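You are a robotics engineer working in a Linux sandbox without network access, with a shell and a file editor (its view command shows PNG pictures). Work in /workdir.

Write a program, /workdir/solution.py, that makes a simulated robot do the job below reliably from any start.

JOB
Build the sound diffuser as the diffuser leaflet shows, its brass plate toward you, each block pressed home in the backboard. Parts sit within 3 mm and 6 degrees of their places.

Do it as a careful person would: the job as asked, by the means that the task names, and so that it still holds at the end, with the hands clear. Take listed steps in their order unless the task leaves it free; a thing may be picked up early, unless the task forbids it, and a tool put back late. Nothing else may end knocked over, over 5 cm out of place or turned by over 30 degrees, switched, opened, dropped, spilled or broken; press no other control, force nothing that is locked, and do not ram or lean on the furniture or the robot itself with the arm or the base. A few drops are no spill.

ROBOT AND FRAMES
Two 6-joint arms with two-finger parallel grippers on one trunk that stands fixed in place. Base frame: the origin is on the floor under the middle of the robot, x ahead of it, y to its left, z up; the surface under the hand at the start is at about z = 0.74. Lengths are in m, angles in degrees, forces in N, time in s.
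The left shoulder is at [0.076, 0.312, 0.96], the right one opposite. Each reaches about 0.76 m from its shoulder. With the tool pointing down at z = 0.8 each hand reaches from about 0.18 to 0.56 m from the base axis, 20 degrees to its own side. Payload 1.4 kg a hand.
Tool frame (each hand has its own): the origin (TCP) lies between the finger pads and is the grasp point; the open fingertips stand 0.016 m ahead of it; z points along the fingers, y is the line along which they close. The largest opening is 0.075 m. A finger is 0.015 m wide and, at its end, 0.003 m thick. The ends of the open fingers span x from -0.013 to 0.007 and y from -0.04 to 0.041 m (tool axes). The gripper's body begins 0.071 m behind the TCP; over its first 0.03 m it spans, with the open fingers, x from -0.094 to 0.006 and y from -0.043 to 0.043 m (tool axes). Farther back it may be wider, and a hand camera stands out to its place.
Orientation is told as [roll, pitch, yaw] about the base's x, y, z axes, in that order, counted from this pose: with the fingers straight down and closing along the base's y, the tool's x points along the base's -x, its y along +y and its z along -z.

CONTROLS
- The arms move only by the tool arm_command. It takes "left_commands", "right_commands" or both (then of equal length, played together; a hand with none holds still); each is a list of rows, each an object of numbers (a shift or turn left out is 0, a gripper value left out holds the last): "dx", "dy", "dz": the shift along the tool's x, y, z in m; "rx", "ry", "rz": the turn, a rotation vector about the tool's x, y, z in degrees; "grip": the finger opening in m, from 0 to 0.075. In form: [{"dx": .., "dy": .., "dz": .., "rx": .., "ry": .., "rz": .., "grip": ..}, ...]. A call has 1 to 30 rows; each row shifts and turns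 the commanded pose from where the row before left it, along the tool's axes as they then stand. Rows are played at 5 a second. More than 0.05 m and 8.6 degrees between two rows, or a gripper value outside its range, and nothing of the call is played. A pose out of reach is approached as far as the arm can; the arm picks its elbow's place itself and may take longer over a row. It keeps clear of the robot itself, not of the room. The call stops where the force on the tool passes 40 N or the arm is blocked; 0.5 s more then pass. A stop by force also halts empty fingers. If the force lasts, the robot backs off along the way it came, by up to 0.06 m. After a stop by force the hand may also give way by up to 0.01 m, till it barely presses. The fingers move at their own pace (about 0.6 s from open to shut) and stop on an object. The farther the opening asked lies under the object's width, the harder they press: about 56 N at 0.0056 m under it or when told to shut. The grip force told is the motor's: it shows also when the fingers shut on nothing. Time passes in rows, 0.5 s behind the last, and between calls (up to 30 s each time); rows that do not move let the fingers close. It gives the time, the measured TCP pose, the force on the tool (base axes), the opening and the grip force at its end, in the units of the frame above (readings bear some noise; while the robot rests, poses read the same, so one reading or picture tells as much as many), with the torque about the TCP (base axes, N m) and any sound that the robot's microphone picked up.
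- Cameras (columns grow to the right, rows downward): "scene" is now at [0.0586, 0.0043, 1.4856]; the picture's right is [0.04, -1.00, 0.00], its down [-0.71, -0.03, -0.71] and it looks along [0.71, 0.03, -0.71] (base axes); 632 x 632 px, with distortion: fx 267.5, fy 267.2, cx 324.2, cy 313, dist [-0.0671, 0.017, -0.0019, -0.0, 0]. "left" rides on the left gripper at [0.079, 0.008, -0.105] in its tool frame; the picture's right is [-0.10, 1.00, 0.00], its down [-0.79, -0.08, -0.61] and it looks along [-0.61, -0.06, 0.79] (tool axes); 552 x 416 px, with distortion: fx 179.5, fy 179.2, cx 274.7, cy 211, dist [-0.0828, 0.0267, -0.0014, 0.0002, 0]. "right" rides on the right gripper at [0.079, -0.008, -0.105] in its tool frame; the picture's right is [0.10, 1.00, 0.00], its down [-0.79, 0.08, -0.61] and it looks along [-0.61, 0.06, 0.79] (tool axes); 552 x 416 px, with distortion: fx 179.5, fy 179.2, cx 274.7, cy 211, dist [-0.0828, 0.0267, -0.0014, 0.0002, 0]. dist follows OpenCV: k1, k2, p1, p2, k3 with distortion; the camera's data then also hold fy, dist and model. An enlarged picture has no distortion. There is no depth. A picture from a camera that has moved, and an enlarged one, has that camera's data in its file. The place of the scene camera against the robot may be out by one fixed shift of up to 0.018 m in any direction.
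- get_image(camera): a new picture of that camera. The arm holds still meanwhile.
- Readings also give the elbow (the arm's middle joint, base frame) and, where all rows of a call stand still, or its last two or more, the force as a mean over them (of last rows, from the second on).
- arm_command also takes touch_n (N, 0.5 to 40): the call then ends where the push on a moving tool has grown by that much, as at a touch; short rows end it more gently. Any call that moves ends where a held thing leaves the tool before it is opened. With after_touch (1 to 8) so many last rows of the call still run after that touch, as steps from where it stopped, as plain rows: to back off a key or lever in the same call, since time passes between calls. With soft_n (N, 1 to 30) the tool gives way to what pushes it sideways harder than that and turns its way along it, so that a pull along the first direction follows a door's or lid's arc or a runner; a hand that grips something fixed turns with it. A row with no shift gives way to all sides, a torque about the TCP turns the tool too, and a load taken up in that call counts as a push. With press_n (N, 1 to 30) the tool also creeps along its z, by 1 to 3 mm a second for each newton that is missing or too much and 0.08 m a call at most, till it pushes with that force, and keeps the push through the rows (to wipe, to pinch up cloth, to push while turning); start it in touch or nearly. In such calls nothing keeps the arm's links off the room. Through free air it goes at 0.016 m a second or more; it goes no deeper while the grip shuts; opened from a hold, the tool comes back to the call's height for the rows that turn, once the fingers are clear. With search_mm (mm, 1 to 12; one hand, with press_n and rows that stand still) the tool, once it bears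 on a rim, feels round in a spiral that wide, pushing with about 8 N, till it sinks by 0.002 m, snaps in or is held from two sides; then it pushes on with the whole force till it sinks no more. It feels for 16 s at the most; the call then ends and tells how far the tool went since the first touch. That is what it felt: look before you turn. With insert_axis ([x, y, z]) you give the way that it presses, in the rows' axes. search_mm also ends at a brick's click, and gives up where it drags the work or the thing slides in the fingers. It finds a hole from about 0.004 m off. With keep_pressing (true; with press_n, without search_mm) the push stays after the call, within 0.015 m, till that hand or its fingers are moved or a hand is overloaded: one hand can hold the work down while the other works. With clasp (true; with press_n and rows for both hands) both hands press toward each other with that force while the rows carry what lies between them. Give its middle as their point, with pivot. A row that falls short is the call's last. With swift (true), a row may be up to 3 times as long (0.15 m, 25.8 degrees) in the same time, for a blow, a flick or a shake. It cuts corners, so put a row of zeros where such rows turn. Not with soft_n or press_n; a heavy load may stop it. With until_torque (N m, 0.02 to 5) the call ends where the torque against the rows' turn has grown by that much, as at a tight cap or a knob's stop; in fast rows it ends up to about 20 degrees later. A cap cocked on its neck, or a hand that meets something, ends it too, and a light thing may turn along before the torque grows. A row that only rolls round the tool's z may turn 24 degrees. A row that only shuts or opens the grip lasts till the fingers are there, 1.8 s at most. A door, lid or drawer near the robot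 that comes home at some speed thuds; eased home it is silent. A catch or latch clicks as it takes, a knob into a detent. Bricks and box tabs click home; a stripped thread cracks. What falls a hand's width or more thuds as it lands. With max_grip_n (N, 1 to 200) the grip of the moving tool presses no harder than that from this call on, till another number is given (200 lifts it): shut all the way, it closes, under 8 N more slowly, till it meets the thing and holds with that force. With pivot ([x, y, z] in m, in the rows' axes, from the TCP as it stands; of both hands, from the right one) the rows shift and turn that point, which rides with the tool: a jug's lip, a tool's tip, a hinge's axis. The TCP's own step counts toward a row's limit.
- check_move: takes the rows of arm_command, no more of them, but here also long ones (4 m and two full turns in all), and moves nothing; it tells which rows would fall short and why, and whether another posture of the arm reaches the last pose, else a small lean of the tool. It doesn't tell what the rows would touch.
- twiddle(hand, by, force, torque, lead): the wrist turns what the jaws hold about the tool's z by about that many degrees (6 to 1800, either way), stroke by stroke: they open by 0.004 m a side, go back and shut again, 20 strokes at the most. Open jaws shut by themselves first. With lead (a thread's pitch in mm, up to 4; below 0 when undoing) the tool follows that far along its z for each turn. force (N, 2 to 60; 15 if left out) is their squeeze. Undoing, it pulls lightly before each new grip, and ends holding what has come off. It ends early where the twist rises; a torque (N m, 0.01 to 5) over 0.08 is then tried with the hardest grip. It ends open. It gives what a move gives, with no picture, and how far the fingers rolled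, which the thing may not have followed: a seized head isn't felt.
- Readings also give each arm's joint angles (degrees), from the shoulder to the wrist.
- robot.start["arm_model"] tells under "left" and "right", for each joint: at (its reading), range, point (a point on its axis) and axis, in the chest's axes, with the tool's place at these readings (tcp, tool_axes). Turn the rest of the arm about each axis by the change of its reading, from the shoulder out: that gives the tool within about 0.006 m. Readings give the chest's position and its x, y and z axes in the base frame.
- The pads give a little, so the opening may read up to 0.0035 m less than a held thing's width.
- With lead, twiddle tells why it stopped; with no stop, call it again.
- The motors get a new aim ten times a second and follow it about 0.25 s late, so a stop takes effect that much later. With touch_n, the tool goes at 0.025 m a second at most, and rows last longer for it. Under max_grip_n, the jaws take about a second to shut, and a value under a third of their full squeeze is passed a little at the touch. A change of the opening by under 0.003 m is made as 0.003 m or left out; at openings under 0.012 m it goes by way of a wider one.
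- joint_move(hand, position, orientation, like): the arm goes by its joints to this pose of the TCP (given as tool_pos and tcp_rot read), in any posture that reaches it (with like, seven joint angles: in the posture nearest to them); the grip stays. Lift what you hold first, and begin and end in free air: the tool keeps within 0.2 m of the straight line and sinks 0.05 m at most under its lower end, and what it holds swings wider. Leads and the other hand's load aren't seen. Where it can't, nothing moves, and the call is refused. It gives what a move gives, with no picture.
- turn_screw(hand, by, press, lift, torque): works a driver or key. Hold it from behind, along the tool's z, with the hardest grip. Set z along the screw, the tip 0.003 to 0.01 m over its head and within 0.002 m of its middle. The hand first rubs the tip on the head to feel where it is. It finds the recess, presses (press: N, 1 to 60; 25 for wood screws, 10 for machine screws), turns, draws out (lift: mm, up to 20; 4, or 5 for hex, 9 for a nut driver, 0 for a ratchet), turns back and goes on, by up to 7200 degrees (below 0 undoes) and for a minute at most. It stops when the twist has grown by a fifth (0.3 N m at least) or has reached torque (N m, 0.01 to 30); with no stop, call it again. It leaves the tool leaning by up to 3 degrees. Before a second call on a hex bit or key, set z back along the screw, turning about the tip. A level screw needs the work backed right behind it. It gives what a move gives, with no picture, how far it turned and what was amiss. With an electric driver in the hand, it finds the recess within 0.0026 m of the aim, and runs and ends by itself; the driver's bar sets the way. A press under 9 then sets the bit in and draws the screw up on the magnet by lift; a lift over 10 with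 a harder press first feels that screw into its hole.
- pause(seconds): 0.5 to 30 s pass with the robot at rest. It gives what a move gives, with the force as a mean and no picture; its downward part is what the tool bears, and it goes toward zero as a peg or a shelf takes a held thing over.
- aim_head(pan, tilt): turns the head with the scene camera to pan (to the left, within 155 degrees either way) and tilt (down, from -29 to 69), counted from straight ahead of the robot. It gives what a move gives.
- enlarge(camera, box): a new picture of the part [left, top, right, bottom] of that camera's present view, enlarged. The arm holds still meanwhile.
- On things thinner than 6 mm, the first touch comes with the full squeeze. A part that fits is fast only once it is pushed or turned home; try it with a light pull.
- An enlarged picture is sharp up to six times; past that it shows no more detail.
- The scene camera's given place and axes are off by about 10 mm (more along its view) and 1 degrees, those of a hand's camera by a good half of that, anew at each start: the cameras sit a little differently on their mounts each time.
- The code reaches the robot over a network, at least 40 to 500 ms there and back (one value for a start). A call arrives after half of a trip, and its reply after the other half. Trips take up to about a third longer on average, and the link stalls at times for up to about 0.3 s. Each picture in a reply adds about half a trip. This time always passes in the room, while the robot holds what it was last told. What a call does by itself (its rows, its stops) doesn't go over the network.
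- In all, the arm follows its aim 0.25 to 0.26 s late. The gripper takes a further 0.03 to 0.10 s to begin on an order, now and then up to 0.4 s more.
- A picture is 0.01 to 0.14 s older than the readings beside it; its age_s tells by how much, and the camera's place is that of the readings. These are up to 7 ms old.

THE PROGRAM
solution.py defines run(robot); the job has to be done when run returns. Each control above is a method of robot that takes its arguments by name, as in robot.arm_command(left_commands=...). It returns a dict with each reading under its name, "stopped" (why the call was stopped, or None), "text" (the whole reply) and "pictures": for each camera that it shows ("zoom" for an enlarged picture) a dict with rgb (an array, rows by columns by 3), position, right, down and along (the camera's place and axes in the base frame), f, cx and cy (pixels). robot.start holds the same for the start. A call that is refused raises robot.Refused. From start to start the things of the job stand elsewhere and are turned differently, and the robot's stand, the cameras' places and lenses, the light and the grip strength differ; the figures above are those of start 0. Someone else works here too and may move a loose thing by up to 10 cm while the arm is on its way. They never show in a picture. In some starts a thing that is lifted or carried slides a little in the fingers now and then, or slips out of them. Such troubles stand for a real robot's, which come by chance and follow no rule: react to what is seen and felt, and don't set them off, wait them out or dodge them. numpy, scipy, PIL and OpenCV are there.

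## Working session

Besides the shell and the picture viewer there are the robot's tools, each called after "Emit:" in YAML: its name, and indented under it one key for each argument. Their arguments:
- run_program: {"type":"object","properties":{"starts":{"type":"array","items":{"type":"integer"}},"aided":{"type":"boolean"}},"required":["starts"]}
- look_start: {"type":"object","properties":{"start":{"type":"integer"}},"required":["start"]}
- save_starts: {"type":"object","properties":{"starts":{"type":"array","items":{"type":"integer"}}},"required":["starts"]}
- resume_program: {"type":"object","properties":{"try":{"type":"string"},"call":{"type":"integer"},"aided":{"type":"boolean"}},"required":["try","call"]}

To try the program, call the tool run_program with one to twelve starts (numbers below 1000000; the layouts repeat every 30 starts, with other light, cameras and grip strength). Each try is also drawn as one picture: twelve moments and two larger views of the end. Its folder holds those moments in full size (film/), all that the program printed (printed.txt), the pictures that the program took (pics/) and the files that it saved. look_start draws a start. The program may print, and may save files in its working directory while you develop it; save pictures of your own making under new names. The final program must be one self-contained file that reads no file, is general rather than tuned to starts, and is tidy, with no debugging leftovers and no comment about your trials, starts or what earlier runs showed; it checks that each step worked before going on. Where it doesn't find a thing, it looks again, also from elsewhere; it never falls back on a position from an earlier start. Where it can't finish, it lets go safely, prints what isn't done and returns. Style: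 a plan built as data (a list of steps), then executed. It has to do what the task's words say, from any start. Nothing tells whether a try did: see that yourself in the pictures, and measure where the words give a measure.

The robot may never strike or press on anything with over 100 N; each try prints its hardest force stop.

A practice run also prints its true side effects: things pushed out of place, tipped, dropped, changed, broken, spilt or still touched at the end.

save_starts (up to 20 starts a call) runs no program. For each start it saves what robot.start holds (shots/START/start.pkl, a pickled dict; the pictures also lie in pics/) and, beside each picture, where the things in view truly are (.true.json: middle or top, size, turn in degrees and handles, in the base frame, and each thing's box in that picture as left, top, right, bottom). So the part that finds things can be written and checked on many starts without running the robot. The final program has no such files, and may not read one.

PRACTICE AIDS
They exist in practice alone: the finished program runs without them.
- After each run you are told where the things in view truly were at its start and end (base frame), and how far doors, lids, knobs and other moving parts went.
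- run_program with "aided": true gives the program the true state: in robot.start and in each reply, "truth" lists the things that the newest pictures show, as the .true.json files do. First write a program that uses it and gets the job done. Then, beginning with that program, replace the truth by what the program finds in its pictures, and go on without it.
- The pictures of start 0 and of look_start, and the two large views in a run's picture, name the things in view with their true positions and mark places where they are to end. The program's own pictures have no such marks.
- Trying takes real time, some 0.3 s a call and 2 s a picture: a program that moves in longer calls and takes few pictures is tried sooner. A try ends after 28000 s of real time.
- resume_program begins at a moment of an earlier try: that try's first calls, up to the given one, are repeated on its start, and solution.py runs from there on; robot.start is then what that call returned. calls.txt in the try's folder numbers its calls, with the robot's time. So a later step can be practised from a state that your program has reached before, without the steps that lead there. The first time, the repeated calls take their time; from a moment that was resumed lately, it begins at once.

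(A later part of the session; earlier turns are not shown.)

```bash
cd /workdir/dev; cat p3_hand_vision.py p4_survey.py
```

```text
# ---------------------------------------------------------------- the gripper as its own camera sees it

def gripper_parts(gap):
    """The fingers and the body in the tool's axes, each as sections (z, low x, low y, high x, high y) along z."""
    inner = gap / 2 - 0.001
    finger = np.array([[0.017, -0.010, inner, 0.007, inner + 0.005], [-0.044, -0.080, inner, 0.008, inner + 0.02],
                       [-0.052, -0.096, inner, 0.008, inner + 0.023], [-0.072, -0.096, inner, 0.008, inner + 0.027]])
    body = np.array([[-0.07, -0.095, -0.044, 0.008, 0.044], [-0.2, -0.095, -0.044, 0.008, 0.044]])
    return [finger, finger[:, [0, 1, 4, 3, 2]] * [1, 1, -1, 1, -1], body]


def gripper_solids(tool, gap):
    hulls = [np.vstack([box_corners([x0, y0, z], [x1, y1, z]) for z, x0, y0, x1, y1 in part])
             for part in gripper_parts(gap)]
    return [placed_planes(hull_planes(hull), tool) for hull in hulls]


def fingertip(gap, side):
    """The corner of the fingertip that stands highest in the hand's picture."""
    return np.array([0.005, side * (gap / 2 + 0.0016), 0.015])


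def mount_from_fingertips(view, gap):
    """The camera's true place on the tool, from where the open fingertips show against the bare table."""
    mount = view.mount
    grey = cv2.GaussianBlur(view.rgb.max(axis=2), (0, 0), 1.0)
    tips = np.array([fingertip(gap, side) for side in (-1, 1)])
    seen, reach = [], int(0.12 * view.f)
    for u, v in view.project(tips, mount).astype(int):
        left, top = max(u - reach, 0), max(v - reach, 0)
        window = grey[top:v + reach, left:u + reach]
        finger, table = np.percentile(window, 3), np.median(window[:5])
        dark = (window < 0.65 * finger + 0.35 * table).astype(np.uint8)
        dark = cv2.morphologyEx(dark, cv2.MORPH_OPEN, np.ones((9, 3)))
        count, labels, stats, _ = cv2.connectedComponentsWithStats(dark)
        if count < 2 or table < finger + 40:
            return None
        rows, columns = np.nonzero(labels == 1 + stats[1:, cv2.CC_STAT_AREA].argmax())
        if rows.min() == 0 or np.ptp(columns[rows <= rows.min() + 5]) > 0.035 * view.f:
            return None
        seen.append([left + columns[rows <= rows.min() + 5].mean(), top + rows.min()])
    freedom, state = spread(0.008, 0.008, 0.6, 0.6), np.zeros(6)

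    def miss(at):
        return (view.project(tips, mount.nudged(freedom @ at)) - seen).ravel()

    for _ in range(5):
        slope = np.array([(miss(state + 1e-3 * e) - miss(state)) / 1e-3 for e in np.eye(6)]).T
        state -= np.linalg.solve(slope.T @ slope + np.eye(6), slope.T @ miss(state) + state)
    return mount.nudged(freedom @ state) if np.abs(state).max() < 4 else None


def swing_search(view, bodies, solids, reach, rolls):
    """The likeliest few rig poses among those that turn the camera by up to reach degrees and roll it."""
    parts = [projected_edges(view, body.pose, edge_points(view, body, solids)) for body in bodies]
    world, _, normals, _ = (np.concatenate(column) for column in zip(*parts))
    if len(world) < 10:
        return [view.rig]
    every = len(world) // 220 + 1
    camera, step = view.camera, 3.0 / view.f
    rays = (world[::every] - camera.p) @ camera.R
    line = np.arange(-int(np.radians(reach) / step), int(np.radians(reach) / step) + 1) * step
    swings = np.array([(a, b, np.radians(c)) for c in rolls for a in line for b in line])
    support = []
    for some in np.array_split(swings, len(rolls)):
        local = rays @ turn(some)
        support.append(view.edge_support(view.centre + view.f * local[..., :2] / local[..., 2:], normals[::every], 2.5))
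    support, rigs = np.concatenate(support), []
    for _ in range(3):
        best = swings[support.argmax()]
        rigs.append(Pose(camera.R @ turn(best), camera.p) @ view.mount.inverse())
        support[np.linalg.norm((swings - best)[:, :2], axis=1) < 3.5 * step] = -1
    return rigs


def look_nearby(view, block, solids):
    """Moves the block to where the picture shows it, if that is close by; gives the count of points and their support."""
    start = block.pose
    pose_search(view, block, solids(), [start.nudged(np.radians([0, 0, 0, 0, 0, yaw])) for yaw in range(-12, 13, 4)],
                grid(0.0091, 0.0015))
    (count, support), = fit(view, FIXED, [(block, spread(0.002, 0, 0, 3))], solids, narrowing(4))
    if count < 10 or support < 0.55:
        block.pose, support = start, 0.0
    return count, support


def slip_freedom(tool, block):
    """How a held block may lie otherwise than thought: it can slide between the pads and swing about their axis."""
    turns = tool.R * np.radians([0.7, 3, 0.7])
    return np.block([[tool.R * [0.003, 0.001, 0.003], np.cross(turns.T, block.pose.p - tool.p).T],
                     [np.zeros((3, 3)), turns]])


def locate_held(view, held, solids):
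    """Where the picture shows the block in the hand (in the tool's axes), and how well its edges agree there."""
    tool, results = view.rig, []
    unmoved, slid = Block(held.kind, tool @ held.pose), Block(held.kind, IDENTITY)
    swings = [tool @ Pose(turn(np.radians(swing) * Y), np.zeros(3)) @ held.pose for swing in range(-28, 29, 4)]
    pose_search(view, slid, solids, swings, grid(0.0141, 0.002) @ tool.R.T[[0, 2, 1]], blur=2.5)
    for block, bonus in ((unmoved, 0.06), (slid, 0)):
        (_, support), = fit(view, FIXED, [(block, slip_freedom(tool, block))],
                            lambda: solids + solids_of([block]), narrowing(10 if bonus else 4))
        results.append((support + bonus, support, block))
    _, support, block = max(results, key=lambda result: result[0])
    return tool.inverse() @ block.pose, support


# ---------------------------------------------------------------- finding the things

# How many times brighter than the backboard's top each wood is in red, green and blue: facing up, facing sideways.
WOOD = {"short": ((3.1, 3.1, 2.2), (1.56, 1.32, 0.78)), "medium": ((2.25, 0.89, 0.81), (1.24, 0.37, 0.23)),
        "tall": ((2.5, 1.85, 1.02), (1.35, 0.85, 0.28)), "extra tall": ((1.09, 0.63, 0.58), (0.62, 0.33, 0.19))}
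WOOD_SPREAD = ((0.22, 0.16, 0.24), (0.55, 0.28, 0.40))
# The tones that the leaflet's plan view prints for each kind, and for no block, against their mean.
INK = {"short": (0.62, -0.31, 0.08), "medium": (-0.29, 0.57, -0.22), "tall": (0.16, -0.03, 0.38),
       "extra tall": (-0.55, 0.01, -0.26), None: (-0.59, -0.39, -0.40)}
ALL_CELLS = list(itertools.product(range(ROWS), range(COLUMNS)))
# The ways in which a block's body can stand, lean or lie, about 15 degrees apart.
ATTITUDES = np.array([Rotation.from_euler("ZYZ", [heading, tilt, roll], degrees=True).as_matrix()
                      for tilt, step in ((0, 360), (15, 45), (30, 30), (45, 20), (60, 18), (75, 15), (90, 10))
                      for heading in range(0, 360 if tilt < 90 else 180, step) for roll in range(0, 90, 15)])
UPRIGHT = ATTITUDES[:6]


def tone(rgb):
    """Brightness, red over green and green over blue, as logarithms."""
    return np.log(np.minimum(rgb, 255) + 4.0) @ np.array([[1 / 3, 1, 0], [1 / 3, -1, 1], [1 / 3, 0, -1]])


def board_colour(view, board, solids):
    """The colour of the backboard's top, from the bare strips round and between the sockets."""
    points = board.pose.apply([[x, y, 0] for x in np.array([-1.5, -0.5, 0.5, 1.62]) * PITCH
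                               for y in np.linspace(-0.112, 0.112, 17)])
    seen = view.holds(view.project(points)) & ~hidden(view.camera.p, points, solids)
    return np.median(view.colours(points[seen][None])[0], axis=0) if seen.any() else None


def wood_match(colours, kind, sideways, reference):
    """How well colours agree with a face of that kind of block (0 to 1); gloss can throw them far off."""
    miss = (tone(colours) - tone(reference * WOOD[kind][sideways])) / WOOD_SPREAD[sideways]
    return 1 / (1 + np.sum(miss ** 2, axis=-1) ** 1.5 / 12)


def colour_support(view, block, solids, reference):
    """How well the parts of the block's faces that show have the block's colour."""
    low, high = block_extent(block.kind)
    shares = np.array(list(itertools.product((0.2, 0.5, 0.8), repeat=3)))
    points, sideways = [], []
    for axis, end in itertools.product(range(3), (0, 1)):
        face = shares[shares[:, axis] == 0.5]
        face[:, axis] = end
        face, normal = block.pose.apply(low + face * (high - low)), block.pose.R[:, axis] * (2 * end - 1)
        sight = view.camera.p - face.mean(axis=0)
        if normal @ sight > 0.2 * np.linalg.norm(sight):
            points.append(face)
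            sideways += [normal[2] < 0.6] * len(face)
    points, sideways = np.concatenate(points), np.array(sideways)
    seen = view.holds(view.project(points)) & ~hidden(view.camera.p, points, solids)
    colours = view.colours(points[None])[0]
    match = np.where(sideways, *(wood_match(colours, block.kind, side, reference) for side in (1, 0)))
    return match[seen].sum() / max(seen.sum(), 1)


def edge_agreement(view, block, solids):
    """For each point on the block's edges that should show, how clearly the picture has an edge there."""
    points = edge_points(view, block, solids + solids_of([block]))
    return find_edges(view, *projected_edges(view, block.pose, points)[1:], 1.5)[1] if len(points) else np.zeros(0)


def without_edges(view, bodies, solids):
    """The view with the edges of these bodies wiped out."""
    keep = np.ones(view.rgb.shape[:2], np.float32)
    for body in bodies:
        _, pixels, normals, _ = projected_edges(view, body.pose, edge_points(view, body, solids))
        along = 0.8 * view.spacing * normals[:, ::-1] * [1, -1]
        cv2.polylines(keep, np.stack([pixels - along, pixels + along], axis=1).round().astype(np.int32), False, 0, 4)
    rest, keep = copy.copy(view), cv2.GaussianBlur(keep, (0, 0), 1.0)[..., None]
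    rest.gx, rest.gy, rest.maps = view.gx * keep, view.gy * keep, {}
    return rest


def overlaps(block, boxes):
    inner = block.pose.apply(box_corners(*(block_extent(block.kind) + [[0.008], [-0.008]])))
    inner = np.vstack([inner, (inner + block.middle) / 2])
    return any(box.distance(inner).min() < 0 for box in boxes)


class Search:
    """Looks in one picture for blocks among the bodies that are known."""

    def __init__(self, view, known, hiding, reference):
        self.view, self.reference = view, reference
        self.solids = solids_of(known) + hiding
        self.rest = without_edges(view, known, self.solids)
        self.relief = Relief([box for body in known if not isinstance(body, Block) for box in body.boxes()], 0)

    def template_support(self, kind, attitudes, spots, maps, colour):
        """How well a block in each attitude fits with its middle at each of the spots, which lie close together."""
        view, (width, height) = self.view, self.view.size
        low, high = block_extent(kind) - HEIGHTS[kind] / 2 * Z
        edges = np.repeat(box_edges(low, high), 4, axis=0)
        spans = edges[:, 1] - edges[:, 0]
        points, spans, one_face, other_face, inner = (vectors @ attitudes.transpose(0, 2, 1) for vectors in (
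            edges[:, 0] + np.tile([0.15, 0.38, 0.62, 0.85], 12)[:, None] * spans, spans, edges[:, 2], edges[:, 3],
            box_corners(low / 2, high / 2)))
        pixel = spots.mean(axis=0)
        ground = min(self.relief.under(view.ground_point(pixel, FLOOR_Z + 0.03)), FLOOR_Z + BOARD[2])
        rise = np.abs(attitudes[:, 2]) @ high + TENON * (attitudes[:, 2, 2] > 0.95)
        middles = view.ground_point(pixel, ground + rise)[:, None]
        pixels, sight = view.project(middles + points), view.camera.p - middles - points
        along = view.project(middles + points + 0.01 * spans) - pixels
        weights = np.linalg.norm(along, axis=-1) ** 0.5 * (np.maximum((sight * one_face).sum(axis=-1),
                                                                      (sight * other_face).sum(axis=-1)) > 0)
        layers = np.round(np.arctan2(along[..., 0], -along[..., 1]) * 8 / np.pi).astype(int) % 8 * width * height

        def under(image, places, offset=0):
            steps = offset + np.round(places - pixel).astype(int) @ [1, width]
            return image.take((spots @ [1, width])[:, None, None] + steps, mode="clip")

        edge = np.einsum("sap,ap->sa", under(maps, pixels, layers), np.float32(weights / weights.sum(axis=1)[:, None]))
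        return edge * (0.5 + 0.5 * under(colour, view.project(middles + inner)).mean(axis=-1))

    def proposals(self, kind, attitudes, within, count):
        """The likeliest pixels and attitudes for a block of the kind, among the places that pass the test."""
        view = self.view
        side = view.f * SIDE / np.linalg.norm(view.ground_point(view.size / 2, FLOOR_Z + SIDE) - view.camera.p)
        stride, maps = max(int(side / 11), 2), self.rest.edge_maps(round(max(side / 16, 1.5), 1))
        colour = np.float32(np.maximum(*(wood_match(view.rgb, kind, face, self.reference) for face in (0, 1))))
        promise = (cv2.blur(cv2.dilate(maps.max(axis=0), np.ones((2 * stride,) * 2)), (int(1.5 * side),) * 2)
                   * cv2.blur(0.4 + colour, (int(side / 2),) * 2))
        spots = np.argwhere(promise[::stride, ::stride] > 0.06)[:, ::-1] * stride
        spots = spots[within(view.ground_point(spots, FLOOR_Z + 0.03))]
        spots = spots[np.argsort(-promise[spots[:, 1], spots[:, 0]])[:3_000_000 // len(attitudes)]]
        tiles = spots // int(2 * side) @ [1, 1000]
        scores, flat = np.zeros((len(spots), len(attitudes))), is_flat(attitudes)
        for tile in set(tiles):
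            scores[tiles == tile] = self.template_support(kind, attitudes, spots[tiles == tile], maps, colour)
        scores *= np.where(flat, 1.15, 1)
        for _ in range(count if len(spots) else 0):
            spot, way = np.unravel_index(scores.argmax(), scores.shape)
            yield spots[spot], attitudes[way]
            apart = np.linalg.norm(spots - spots[spot], axis=1) / side
            alike = np.abs(attitudes.transpose(0, 2, 1) @ attitudes[way])[:, ::2].max(axis=2).min(axis=1) > 0.93
            alike &= np.abs(attitudes[:, :, 2] @ attitudes[way][:, 2]) > 0.93
            scores[np.ix_(apart < 0.4, alike & (flat <= flat[way]))] = 0
            scores[apart < 1] *= 0.93

    def rested(self, block, level):
        """Slides the block along the line of sight till it rests at the level; tells if something bears it there."""
        sight = block.middle - self.view.camera.p
        block.pose = block.pose.shifted(sight * (level - block.corners()[:, 2].min()) / sight[2])
        feet = block.corners()[block.corners()[:, 2] < level + 0.006]
        feet = np.vstack([feet + share * (block.middle - feet) for share in (0, 0.2, 0.6)])
        return np.any(np.abs(self.relief.under(feet) - level) < 0.003)

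    def fitted(self, block):
        freedom = spread(0.005, 0, 0, 8) if is_flat(block.pose.R) else spread(0.005, 0.004, 8, 8)
        fit(self.view, FIXED, [(block, freedom)], lambda: self.solids + solids_of([block]), narrowing(4))
        return block

    def likelier(self, ends):
        """Of one body with its tenon at either end, the one that the picture shows."""
        return max(ends, key=lambda end: np.sum(edge_agreement(self.view, end, self.solids) - 0.4))

    def near(self, block):
        """A block like this one, close by and either way round, that fits the picture best."""
        ends = [Block(block.kind, block.pose), block.turned_over()]
        for end in ends:
            pose = end.pose.shifted((block.corners()[:, 2].min() - end.corners()[:, 2].min()) * Z)
            pose_search(self.view, end, self.solids, [pose], grid(0.0121, 0.0015))
            self.fitted(end)
        return self.likelier(ends)

    def candidates(self, kind, attitudes, within, count):
        """The proposals fitted to the picture, each on all that could bear it and with its tenon at the likelier end."""
        view = self.view
        for pixel, attitude in self.proposals(kind, attitudes, within, count):
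            beneath = view.ground_point(pixel, np.arange(FLOOR_Z, OVER_ALL, 0.01))[:, None] + grid(0.031, 0.03)
            for level in np.unique(self.relief.under(beneath)):
                block = Block(kind, Pose(attitude, view.ground_point(pixel, level) - attitude[:, 2] * HEIGHTS[kind] / 2))
                ends = [self.fitted(end) for end in (block, block.turned_over()) if self.rested(end, level)]
                if ends:
                    yield self.likelier(ends)

    def rating(self, block, others=()):
        """How sure it is (0 to 1) that the picture shows this block, where the other blocks may hide parts of it."""
        solids = self.solids + solids_of(others)
        edges = edge_agreement(self.view, block, solids) + edge_agreement(self.rest, block, solids)
        side = self.view.f * SIDE / np.linalg.norm(block.middle - self.view.camera.p) / self.view.spacing
        colour = colour_support(self.view, block, solids, self.reference)
        return edges.sum() / 2 / (len(edges) + 1.5 * side) * (2 + colour) / 3 * (1.1 if is_flat(block.pose.R) else 1)


def best_blocks(candidates, wanted, obstacles):
    """Takes the surest of the candidates, each a block and the search that found it, up to the wanted counts.

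    Longer blocks go first where it is close, since the end of one can pass for a shorter block.
    """
    searches = {block: search for block, search in candidates if not overlaps(block, obstacles)}
    ratings = {block: search.rating(block) for block, search in searches.items()}
    found = []
    while ratings and max(ratings.values()) > 0.5:
        best = max(ratings, key=lambda block: (ratings[block] > 0.5) * (ratings[block] + 1.2 * block.height))
        found.append(best)
        enough = sum(block.kind == best.kind for block in found) == wanted[best.kind]
        for block in list(ratings):
            near = np.linalg.norm(block.middle - best.middle) < 0.15
            if enough and block.kind == best.kind or near and overlaps(block, best.boxes()):
                del ratings[block]
            elif near:
                ratings[block] = searches[block].rating(block, found)
    return found


def quadrilaterals(rgb):
    """The corners of dark four-sided patches on a bright ground, clockwise from the upper left."""
    blue = cv2.GaussianBlur(rgb[..., 2], (0, 0), 0.7)
    paper = cv2.dilate(blue, np.ones((25, 25)))
    for share in (0.5, 0.6, 0.7):
        for contour in cv2.findContours((blue < share * paper).astype(np.uint8), cv2.RETR_LIST,
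                                        cv2.CHAIN_APPROX_SIMPLE)[0]:
            area = cv2.contourArea(contour)
            if area > 500 and cv2.contourArea(contour, oriented=True) < 0:
                points = contour[:, 0].astype(np.float32)
                corners = points[(points @ np.array([[-1, 1, 1, -1], [-1, -1, 1, 1]])).argmax(axis=0)]
                if 0.9 < cv2.contourArea(corners) / area < 1.1:
                    yield corners


def read_plan_view(view):
    """The leaflet's view from above: its kinds by cell and its corners in the picture, or None."""
    x, y = BOARD[:2] / 2
    frame = np.float32([[x, y], [x, -y], [-x, -y], [-x, y]])
    spots = np.array([cell_offset(cell) + grid(0.0091, 0.009) for cell in ALL_CELLS])[..., :2]
    best, least = None, 12.0
    for corners in quadrilaterals(view.rgb):
        tones = tone(sample(view.rgb, cv2.perspectiveTransform(spots, cv2.getPerspectiveTransform(frame, corners))))
        miss = tones[:, :, None] - tones.mean(axis=(0, 1)) - np.array(list(INK.values()))
        for _ in range(3):
            cost = np.sum((miss / [0.2, 0.12, 0.15]) ** 2, axis=-1).mean(axis=1)
            miss = miss - miss[np.arange(len(cost)), :, cost.argmin(axis=1)].mean(axis=(0, 1))
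        kinds = [list(INK)[k] for k in cost.argmin(axis=1)]
        if set(kinds) >= set(HEIGHTS) and cost.min(axis=1).max() < least:
            best = {cell: kind for cell, kind in zip(ALL_CELLS, kinds) if kind}, corners
            least = cost.min(axis=1).max()
    return best


class Head:
    """The head camera. It takes enlarged pictures of parts of the table and keeps what its place was off by."""

    def __init__(self, link):
        self.link, self.error, self.whole, self.read = link, np.zeros(6), None, None

    def aim(self, pan, tilt):
        self.link.call("aim_head", pan=pan, tilt=tilt)
        picture = self.link.call("get_image", camera="scene")["pictures"]["scene"]
        self.whole = View(picture, camera_pose(picture), IDENTITY)

    def view(self, middle, reach):
        pixel = self.whole.project(np.array(middle, float))
        half = min(self.whole.f * reach / np.linalg.norm(middle - self.whole.camera.p), self.whole.size.min() / 2 - 1)
        pixel = np.clip(pixel, half, self.whole.size - half)
        picture = self.link.picture("scene", np.r_[pixel - half, pixel + half].astype(int).tolist())
        self.read = camera_pose(picture)
        return View(picture, self.read.nudged(self.error), IDENTITY, spacing=4.5)

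    def note_sighting(self, view):
        self.error = self.read.twist_to(view.rig)
```

```bash
cd /workdir/dev; cat p5_arm.py p6_plan.py
```

```text
# ---------------------------------------------------------------- the arms

JOINTS = [0, 1, 3, 4, 5, 6]
ELBOW = 2
STIFFNESS = np.array([80, 80, 80, 10, 10, 10.0])
# How far friction makes each joint trail its aim, on the way up and on the way down.
LAG = np.radians([[0.31, 1.27, 0.82, 0.98, 0.65, 0.61], [0.31, 1.43, 1.21, 0.93, 0.55, 0.56]])
# At the shoulder and the elbow it grows with their load, by this share for each m of lever beyond the usual one.
LAG_GROWTH, USUAL_LEVERS = np.array([[0, 1.5, 2.0, 0, 0, 0], [0, 0.5, 0.33, 0, 0, 0]])
HAND_BOX = [110, 45, 440, 294]
TIP_BOX = [185, 135, 365, 271]
REST = {"dz": 0.0}
MOST_ROWS = 30


def leaning(position, tilt, yaw=0.0):
    """A tool pose with the fingers pointing down and, by tilt degrees, away from the robot."""
    return Pose(turn(yaw * Z) @ turn(-np.radians(tilt) * Y) @ FINGERS_DOWN, np.array(position, float))


class Kinematics:
    """An arm's joints. Each method works on many postures or poses at once."""

    def __init__(self, model, chest):
        self.rest = np.radians(model["at"])[JOINTS]
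        self.limits = np.radians(model["range"])[JOINTS]
        self.points = np.array(model["point"])[JOINTS] + chest
        self.axes = np.array(model["axis"])[JOINTS]
        self.axes /= np.linalg.norm(self.axes, axis=1, keepdims=True)
        self.crosses = np.cross(np.eye(3), self.axes[:, None])
        self.tool = Pose(Rotation.from_matrix(np.array(model["tool_axes"]).T).as_matrix(), model["tcp"] + chest)

    def forward(self, angles):
        """The tool's axes, its position and its Jacobian."""
        change = (angles - self.rest)[..., None, None]
        turns = np.eye(3) + np.sin(change) * self.crosses + (1 - np.cos(change)) * (self.crosses @ self.crosses)
        R, p = np.tile(np.eye(3), (len(angles), 1, 1)), np.zeros((len(angles), 3))
        axes, points = np.zeros((2, len(angles), len(JOINTS), 3))
        for joint, (axis, point) in enumerate(zip(self.axes, self.points)):
            axes[:, joint], points[:, joint] = R @ axis, R @ point + p
            R = R @ turns[:, joint]
            p = points[:, joint] - R @ point
        p = R @ self.tool.p + p
        return R @ self.tool.R, p, np.concatenate([np.cross(axes, p[:, None] - points), axes], 2).transpose(0, 2, 1)

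    def pose(self, angles):
        R, p, _ = self.forward(angles[None])
        return Pose(R[0], p[0])

    def inverse(self, poses, seed=np.radians([15.0, 45, 70, 40, 90, 15])):
        """Joint angles for the poses, and whether they reach them."""
        wanted_R, wanted_p = np.array([pose.R for pose in poses]), np.array([pose.p for pose in poses])
        angles, scale = np.tile(seed, (len(poses), 1)), np.array([1, 1, 1, 0.2, 0.2, 0.2])
        for _ in range(25):
            R, p, jacobian = self.forward(angles)
            miss = np.c_[wanted_p - p, turn_vector(wanted_R @ R.transpose(0, 2, 1))] * scale
            reached = np.linalg.norm(miss, axis=1) < 5e-6
            if reached.all():
                break
            slope = (jacobian * scale[:, None]).transpose(0, 2, 1)
            step = np.linalg.solve(slope @ slope.transpose(0, 2, 1) + 2e-6 * np.eye(6), slope @ miss[..., None])[..., 0]
            angles = np.clip(angles + step / np.maximum(np.abs(step).max(axis=1, keepdims=True) / 0.3, 1),
                             *self.limits.T)
        return angles, reached


class Calibration:
    """What an arm's readings are off by: an offset of each joint, and a twist against the head camera's places."""

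    SPREADS = np.r_[np.radians([0.8, 0.8, 0.8, 3, 2.5, 2.5]), 0.012, 0.01, 0.003, np.radians([0.1, 0.1, 0.4])]
    NOISE = np.r_[0.002, 0.002, 0.002, np.radians([0.4, 0.4, 0.4])]

    def __init__(self, kinematics):
        self.kinematics, self.twist, self.doubt = copy.copy(kinematics), np.zeros(6), np.diag(self.SPREADS ** 2)

    def learn(self, angles, tool):
        """Takes in that the tool was seen at this pose with the joints read at these angles, unless that is absurd."""
        slope = np.c_[self.kinematics.forward(angles[None])[2][0], np.eye(6)]
        miss = self.kinematics.pose(angles).nudged(self.twist).twist_to(tool)
        weights = np.linalg.inv(slope @ self.doubt @ slope.T + np.diag(self.NOISE ** 2))
        if miss @ weights @ miss < 80:
            gain = self.doubt @ slope.T @ weights
            self.doubt = self.doubt - gain @ slope @ self.doubt + np.diag((0.01 * self.SPREADS) ** 2)
            self.kinematics.rest = self.kinematics.rest - gain[:6] @ miss
            self.twist = self.twist + gain[6:] @ miss

    def postures(self, poses):
        return self.kinematics.inverse([pose.nudged(-self.twist) for pose in poses])


class Arm:
    """Moves one tool to true poses: it allows for the joints' friction and for what the readings are off by."""

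    def __init__(self, link, hand):
        self.link, self.hand, self.side = link, hand, 1 if hand == "left" else -1
        start = link.robot.start
        self.kinematics = Kinematics(start["arm_model"][hand], np.array(start["chest position"]))
        self.calibration = Calibration(self.kinematics)
        self.angles, self.error = self.angles_at(self.read), np.zeros(6)
        self.aim, self.aim_checks = self.read, np.full(len(JOINTS), 4.0)
        self.given_mount = self.read.inverse() @ camera_pose(start["pictures"][hand])
        self.mount = self.given_mount
        self.held = None
        self.free = True

    def reading(self, name):
        return np.array(self.link.readings[f"{self.hand}_{name}"], float)

    @property
    def read(self):
        angles = Rotation.from_euler("xyz", self.reading("tcp_rot"), degrees=True)
        return Pose(angles.as_matrix() @ FINGERS_DOWN, self.reading("tool_pos"))

    def angles_at(self, read):
        return self.kinematics.inverse([read], np.radians(self.reading("joint angles"))[JOINTS])[0][0]

    @property
    def tool(self):
        return self.calibration.kinematics.pose(self.angles).nudged(self.error)

    @property
    def gap(self):
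        return float(self.reading("finger_gap"))

    @property
    def grips_block(self):
        return abs(self.gap - SIDE) < 0.005 and self.reading("finger_force") > 10

    def load(self, tool=None):
        """The held block where it is, or would be with the tool at that pose."""
        return Block(self.held.kind, (tool or self.tool) @ self.held.pose)

    def note_sighting(self, tool):
        if self.free:
            self.calibration.learn(self.angles, tool)
        self.error = self.calibration.kinematics.pose(self.angles).twist_to(tool)

    def forget_sighting(self):
        self.error = self.calibration.twist

    def strain(self, poses):
        """How hard each pose is to reach: 0 with the elbow well bent, infinite out of reach."""
        angles, reached = self.calibration.postures(poses)
        room = np.degrees(np.minimum(angles - self.kinematics.limits[:, 0], self.kinematics.limits[:, 1] - angles))
        bend = np.degrees(angles[:, ELBOW])
        return np.where(reached & (room.min(axis=1) > 6) & (bend > 36), (np.maximum(68 - bend, 0) / 16) ** 2, np.inf)

    def reaches(self, poses):
        return self.calibration.postures(poses)[1].all()

    def rows_to(self, angles, step):
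        """The rows that take the aim to the pose that belongs to these joint angles."""
        twist = self.aim.twist_to(self.kinematics.pose(angles))
        count = int(max(np.linalg.norm(twist[:3]) / step, np.linalg.norm(twist[3:]) / np.radians(7.0))) + 1
        rows = []
        for _ in range(count):
            local = np.r_[twist[:3] @ self.aim.R, np.degrees(twist[3:] @ self.aim.R)] / count
            rows.append(dict(zip(("dx", "dy", "dz", "rx", "ry", "rz"), local.tolist())))
            self.aim = self.aim.nudged(twist / count)
        return rows

    def move(self, *poses, step=0.03, rests=1, grip=None, free=True):
        """Goes through the poses in straight lines; each joint is led by its lag and by what the load bends it.

        A move in free air also shows where the motors truly aim; any other may end in touch. One without a rest
        at its end need not quite reach its pose.
        """
        if free and not self.free:
            self.forget_sighting()
        self.free = free
        angles, limits = self.angles, self.kinematics.limits.T + np.radians([[1], [-1]])
        aimed = self.kinematics.inverse([self.aim], angles)[0][0]
        postures, reached = self.calibration.kinematics.inverse([pose.nudged(-self.error) for pose in poses], angles)
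        if rests and not reached[-1]:
            raise Trouble(f"the {self.hand} arm does not reach {poses[-1].p.round(3)}")
        weight = WEIGHT_PER_HEIGHT * (self.held.height + TENON / 2) if self.held else 0
        rows = []
        for wanted, levers in zip(postures, self.kinematics.forward(postures)[2][:, 2]):
            bend = weight * levers / STIFFNESS
            lead = np.where(wanted > angles, LAG[0], -LAG[1]) * (1 + LAG_GROWTH * (np.abs(levers) - USUAL_LEVERS))
            moving = np.abs(wanted - angles) > np.radians([0.03, 0.08, 0.08, 0.08, 0.08, 0.15])
            aimed = np.clip(bend + np.where(moving, wanted + lead, angles + 0.6 * (aimed - bend - angles)), *limits)
            rows += self.rows_to(aimed, step)
            angles = wanted
        if grip is not None:
            rows[0]["grip"] = grip
        self.link.play(self, rows + [REST] * rests)
        miss = self.kinematics.pose(wanted).twist_to(self.read)
        if free and (np.linalg.norm(miss[:3]) > 0.02 or np.linalg.norm(miss[3:]) > np.radians(7)):
            self.aim, self.aim_checks = self.kinematics.pose(aimed + self.angles - wanted), np.zeros(len(JOINTS))
            raise Trouble(f"the {self.hand} hand ended far from where it was sent")
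        if free and rests:
            self.aim_checks = np.minimum(self.aim_checks + moving, 10)
            trusted = np.radians(0.4 + 2 / np.maximum(self.aim_checks, 1) ** 2)
            miss = np.clip(self.angles - wanted, -trusted, trusted)
            self.aim = self.kinematics.pose(aimed + moving * miss / (self.aim_checks + 0.2))

    def push(self, point, *forces, step=0.015, rests=1):
        """Bears on what it touches at the point with each force in turn, by aiming the soft joints beyond it."""
        self.free = False
        jacobian = self.kinematics.forward(self.angles[None])[2][0]
        rows = []
        for force in forces:
            bend = jacobian.T @ np.r_[force, np.cross(point - self.tool.p, force)] / STIFFNESS
            lead = LAG.mean(axis=0) * np.tanh(bend / np.radians(0.3)) + (LAG[0] - LAG[1]) / 2
            rows += self.rows_to(self.angles + bend + lead, step)
        self.link.play(self, rows + [REST] * rests, may_stall=True)

    def relax(self):
        self.push(self.tool.p, np.zeros(3), step=0.03, rests=0)

    def set_grip(self, gap):
        self.link.play(self, [{"grip": gap}])

    def view(self, box=HAND_BOX):
        picture = self.link.picture(self.hand, box)
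        self.angles = self.angles_at(camera_pose(picture) @ self.given_mount.inverse())
        return View(picture, self.tool, self.mount)


class Link:
    """The robot with its two arms, its newest readings, and whether it has heard a block snap home."""

    def __init__(self, robot):
        self.robot, self.readings, self.snapped = robot, robot.start, False
        self.arms = [Arm(self, "left"), Arm(self, "right")]

    def call(self, control, **arguments):
        try:
            reply = getattr(self.robot, control)(**arguments)
        except self.robot.Refused as refusal:
            raise Trouble(f"the robot refused {control}: {refusal}") from refusal
        self.snapped |= "snap" in reply["text"]
        return reply

    def picture(self, camera, box):
        return self.call("enlarge", camera=camera, box=box)["pictures"]["zoom"]

    def play(self, arm, rows, may_stall=False):
        """Plays the rows. A stop makes the robot aim both arms at about where they are, a pose out of reach this one."""
        for first in range(0, len(rows), MOST_ROWS):
            self.readings = self.call("arm_command", **{arm.hand + "_commands": rows[first:first + MOST_ROWS]})
            arm.angles = arm.angles_at(arm.read)
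            halt = self.readings["stopped"] or "out of reach" in self.readings["text"] and "sent out of reach"
            if halt:
                for each in self.arms if self.readings["stopped"] else [arm]:
                    each.aim = each.read
                arm.aim_checks = np.zeros(len(JOINTS))
            if arm.held and not arm.grips_block:
                raise Trouble(f"the {arm.held.name} has slipped out of the {arm.hand} hand")
            if halt and may_stall:
                return
            if halt:
                raise Trouble(f"the {arm.hand} arm was {halt.split(';')[0]}")


# ---------------------------------------------------------------- room to move

OPEN, WIDE_OPEN = 0.052, 0.074
CLEAR = 0.014
TILTS = (20, 25, 30, 35, 40, 45, 50, 55)
MOST_SLANT = 56
ROBOT_BODY = Box(IDENTITY, np.array([0, -0.7, 0]), np.array([0.195, 0.7, 0.855]))


def skin(sections, step):
    """Points on the surface of a solid that is given as rectangular sections along z."""
    points = []
    for near, far in zip(sections, sections[1:]):
        for z, x0, y0, x1, y1 in np.linspace(near, far, int(abs(far[0] - near[0]) / step) + 2):
            xs, ys = (np.linspace(a, b, int((b - a) / step) + 2) for a, b in ((x0, x1), (y0, y1)))
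            points += [(x, y, z) for x in xs for y in (y0, y1)] + [(x, y, z) for x in (x0, x1) for y in ys[1:-1]]
    return np.array(points)


@functools.lru_cache
def gripper_points(gap, side):
    """Points on the gripper and its camera, in the tool's axes."""
    left, right, body = gripper_parts(gap)
    camera = np.array([[-0.097, 0.086, -0.014, 0.091, 0.014], [-0.1145, 0.068, -0.014, 0.104, 0.014],
                       [-0.132, 0.081, -0.014, 0.087, 0.014]])
    stalk = np.array([[-0.112, 0.0, -0.008, 0.075, 0.008], [-0.13, 0.0, -0.008, 0.075, 0.008]])
    return np.vstack([skin(left, 0.006), skin(right, 0.006), skin(body, 0.02),
                      np.vstack([skin(camera, 0.007), skin(stalk, 0.012)]) + side * 0.008 * Y])


def block_points(block):
    return np.vstack([box.pose.apply(skin(np.array([[z, *box.low[:2], *box.high[:2]] for z in (box.low[2], box.high[2])]),
                                          0.01)) for box in block.boxes()])


class Relief:
    """How high the things on the table stand at each spot, each of them grown by a margin."""

    ORIGIN, STEP, SHAPE = np.array([0.1, -0.7]), 0.001, (800, 1400)

    def __init__(self, boxes, margin):
        self.heights = np.full(self.SHAPE, TABLE_Z + margin, np.float32)
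        grown = [Box(box.pose, box.low - margin, box.high + margin).corners() for box in boxes]
        for corners in sorted(grown, key=lambda corners: corners[:, 2].max()):
            outline = cv2.convexHull(self.spots(corners)[:, ::-1].astype(np.int32))
            cv2.fillConvexPoly(self.heights, outline, float(corners[:, 2].max()))

    def spots(self, points):
        return np.round((points[..., :2] - self.ORIGIN) / self.STEP).astype(int)

    def under(self, points):
        spots = np.clip(self.spots(points), 0, np.array(self.SHAPE) - 1)
        return self.heights[spots[..., 0], spots[..., 1]]

    def lift(self, points):
        """How far the points have to be raised to be clear; negative where there is room to spare."""
        return float((self.under(points) - points[:, 2]).max())


def route(start, goal, points, relief, lowest=0.0):
    """Tool poses from the start up, over all that is in the way of the points, to a pose straight above the goal."""
    twist = start.twist_to(goal)
    count = int(max(np.linalg.norm(twist[:2]) / 0.008, np.linalg.norm(twist[3:]) / np.radians(3))) + 1
    poses = [start.nudged(twist * k / count) for k in range(count + 1)]
    heights = np.array([max(pose.p[2] + relief.lift(pose.apply(points)), lowest) for pose in poses])
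    heights[[0, -1]] = np.maximum(heights[[0, -1]], [start.p[2], goal.p[2]])
    corners = [0]
    while corners[-1] < count:
        slopes = (heights[corners[-1] + 1:] - heights[corners[-1]]) / np.arange(1, count - corners[-1] + 1)
        corners.append(corners[-1] + 1 + np.nonzero(slopes > slopes.max() - 1e-5)[0][-1])
    heights = np.interp(np.arange(count + 1), corners, heights[corners])
    return [poses[k].shifted((heights[k] - poses[k].p[2]) * Z) for k in sorted({*corners, *range(0, count, 12)})]


def top_grips(kind):
    """Tool poses, in a block's axes, that hold it by its top; and what each costs, for upright and deep is best."""
    depths = (0.002, 0.010) if HEIGHTS[kind] > 0.03 else (0.002,)
    options = list(itertools.product(TILTS, depths))
    return ([leaning([-0.005, 0, HEIGHTS[kind] - depth], tilt) for tilt, depth in options],
            np.array([((tilt - 20) / 10) ** 2 - 100 * depth for tilt, depth in options]))


def side_grips(kind):
    """Tool poses, in a block's axes, that hold it from any direction at either end or the middle; and their costs."""
    height = HEIGHTS[kind]
    options = list(itertools.product(range(-175, 180, 10), {0.0125, height / 2, height - 0.0125}, (0.007, 0.013, 0.022)))
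    return ([leaning([0, 0, along], tilt) @ Pose(np.eye(3), -back * Z) for tilt, along, back in options],
            np.array([(back / 0.008) ** 2 + 10 * (height - along) for _, along, back in options]))


def slant(tool):
    """By how many degrees the fingers do not point straight down."""
    return np.degrees(np.arccos(np.clip(-tool.R[2, 2], -1, 1)))


def awkwardness(tool):
    return (slant(tool) / 45) ** 4 + 0.7 * tool.yaw ** 2


def grounded(kind, pose):
    return pose.shifted(-Block(kind, pose).corners()[:, 2].min() * Z)


def ways_to_rest(kind, attitudes):
    """How a block rests on the origin in each attitude, how it may be let go so as to settle like that, and the cost."""
    most = 0.6 * np.arctan(TENON_SIDE / 2 / (TENON + 0.45 * HEIGHTS[kind]))
    for attitude, share in itertools.product(attitudes, (0, -0.5, 0.5, -1, 1)):
        rest = grounded(kind, Pose(attitude, -attitude[:, 2] * HEIGHTS[kind] / 2))
        yield rest, grounded(kind, Pose(turn(share * most * attitude[:, 1]), np.zeros(3)) @ rest), 3 * share ** 2


def squared_up(held):
    """The pose of a block in the tool's axes after the fingers have shut on it: they turn it and centre it."""
    R = turn(np.cross(held.R[:, 1], Y))
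    R = turn(np.cross(R @ held.R[:, 1], Y)) @ R
    return Pose(R @ held.R, R @ held.p * [1, 0, 1])


def quarter_turns(pose, count):
    return pose @ upright(0, 0, 0, count * np.pi / 2)


class Room:
    """Rates tool poses among a set of obstacles."""

    MARGINS = ((0.005, 0.0), (0.003, 1.0), (0.001, 2.5), (-0.001, 5.0), (-0.002, 7.0))

    def __init__(self, boxes):
        self.wide = Relief(boxes, CLEAR)
        self.tight = [Relief(boxes, margin) for margin, _ in self.MARGINS]

    def crowding(self, points):
        for relief, (_, cost) in zip(self.tight, self.MARGINS):
            if relief.lift(points) <= 0:
                return cost
        return np.inf

    def costs(self, arm, kind, pairs, opening=OPEN):
        """What it costs to bring the open tool straight down to a block and take that up, or the reverse.

        Each pair is the block's pose and the tool's pose in the block's axes.
        """
        gripper, body = gripper_points(opening, arm.side), block_points(Block(kind, IDENTITY))
        tools = [pose @ grip for pose, grip in pairs]
        costs = np.array([self.crowding(tool.apply(gripper)) for tool in tools])
        fine = np.nonzero(np.isfinite(costs))[0]
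        if len(fine):
            lifts = [max(self.wide.lift(np.vstack([tools[k].apply(gripper), pairs[k][0].apply(body)])), 0.03)
                     for k in fine]
            strain = arm.strain([tools[k] for k in fine] + [tools[k].shifted(z * Z) for k, z in zip(fine, lifts)])
            costs[fine] += strain[:len(fine)] + 0.5 * strain[len(fine):]
        return costs
```

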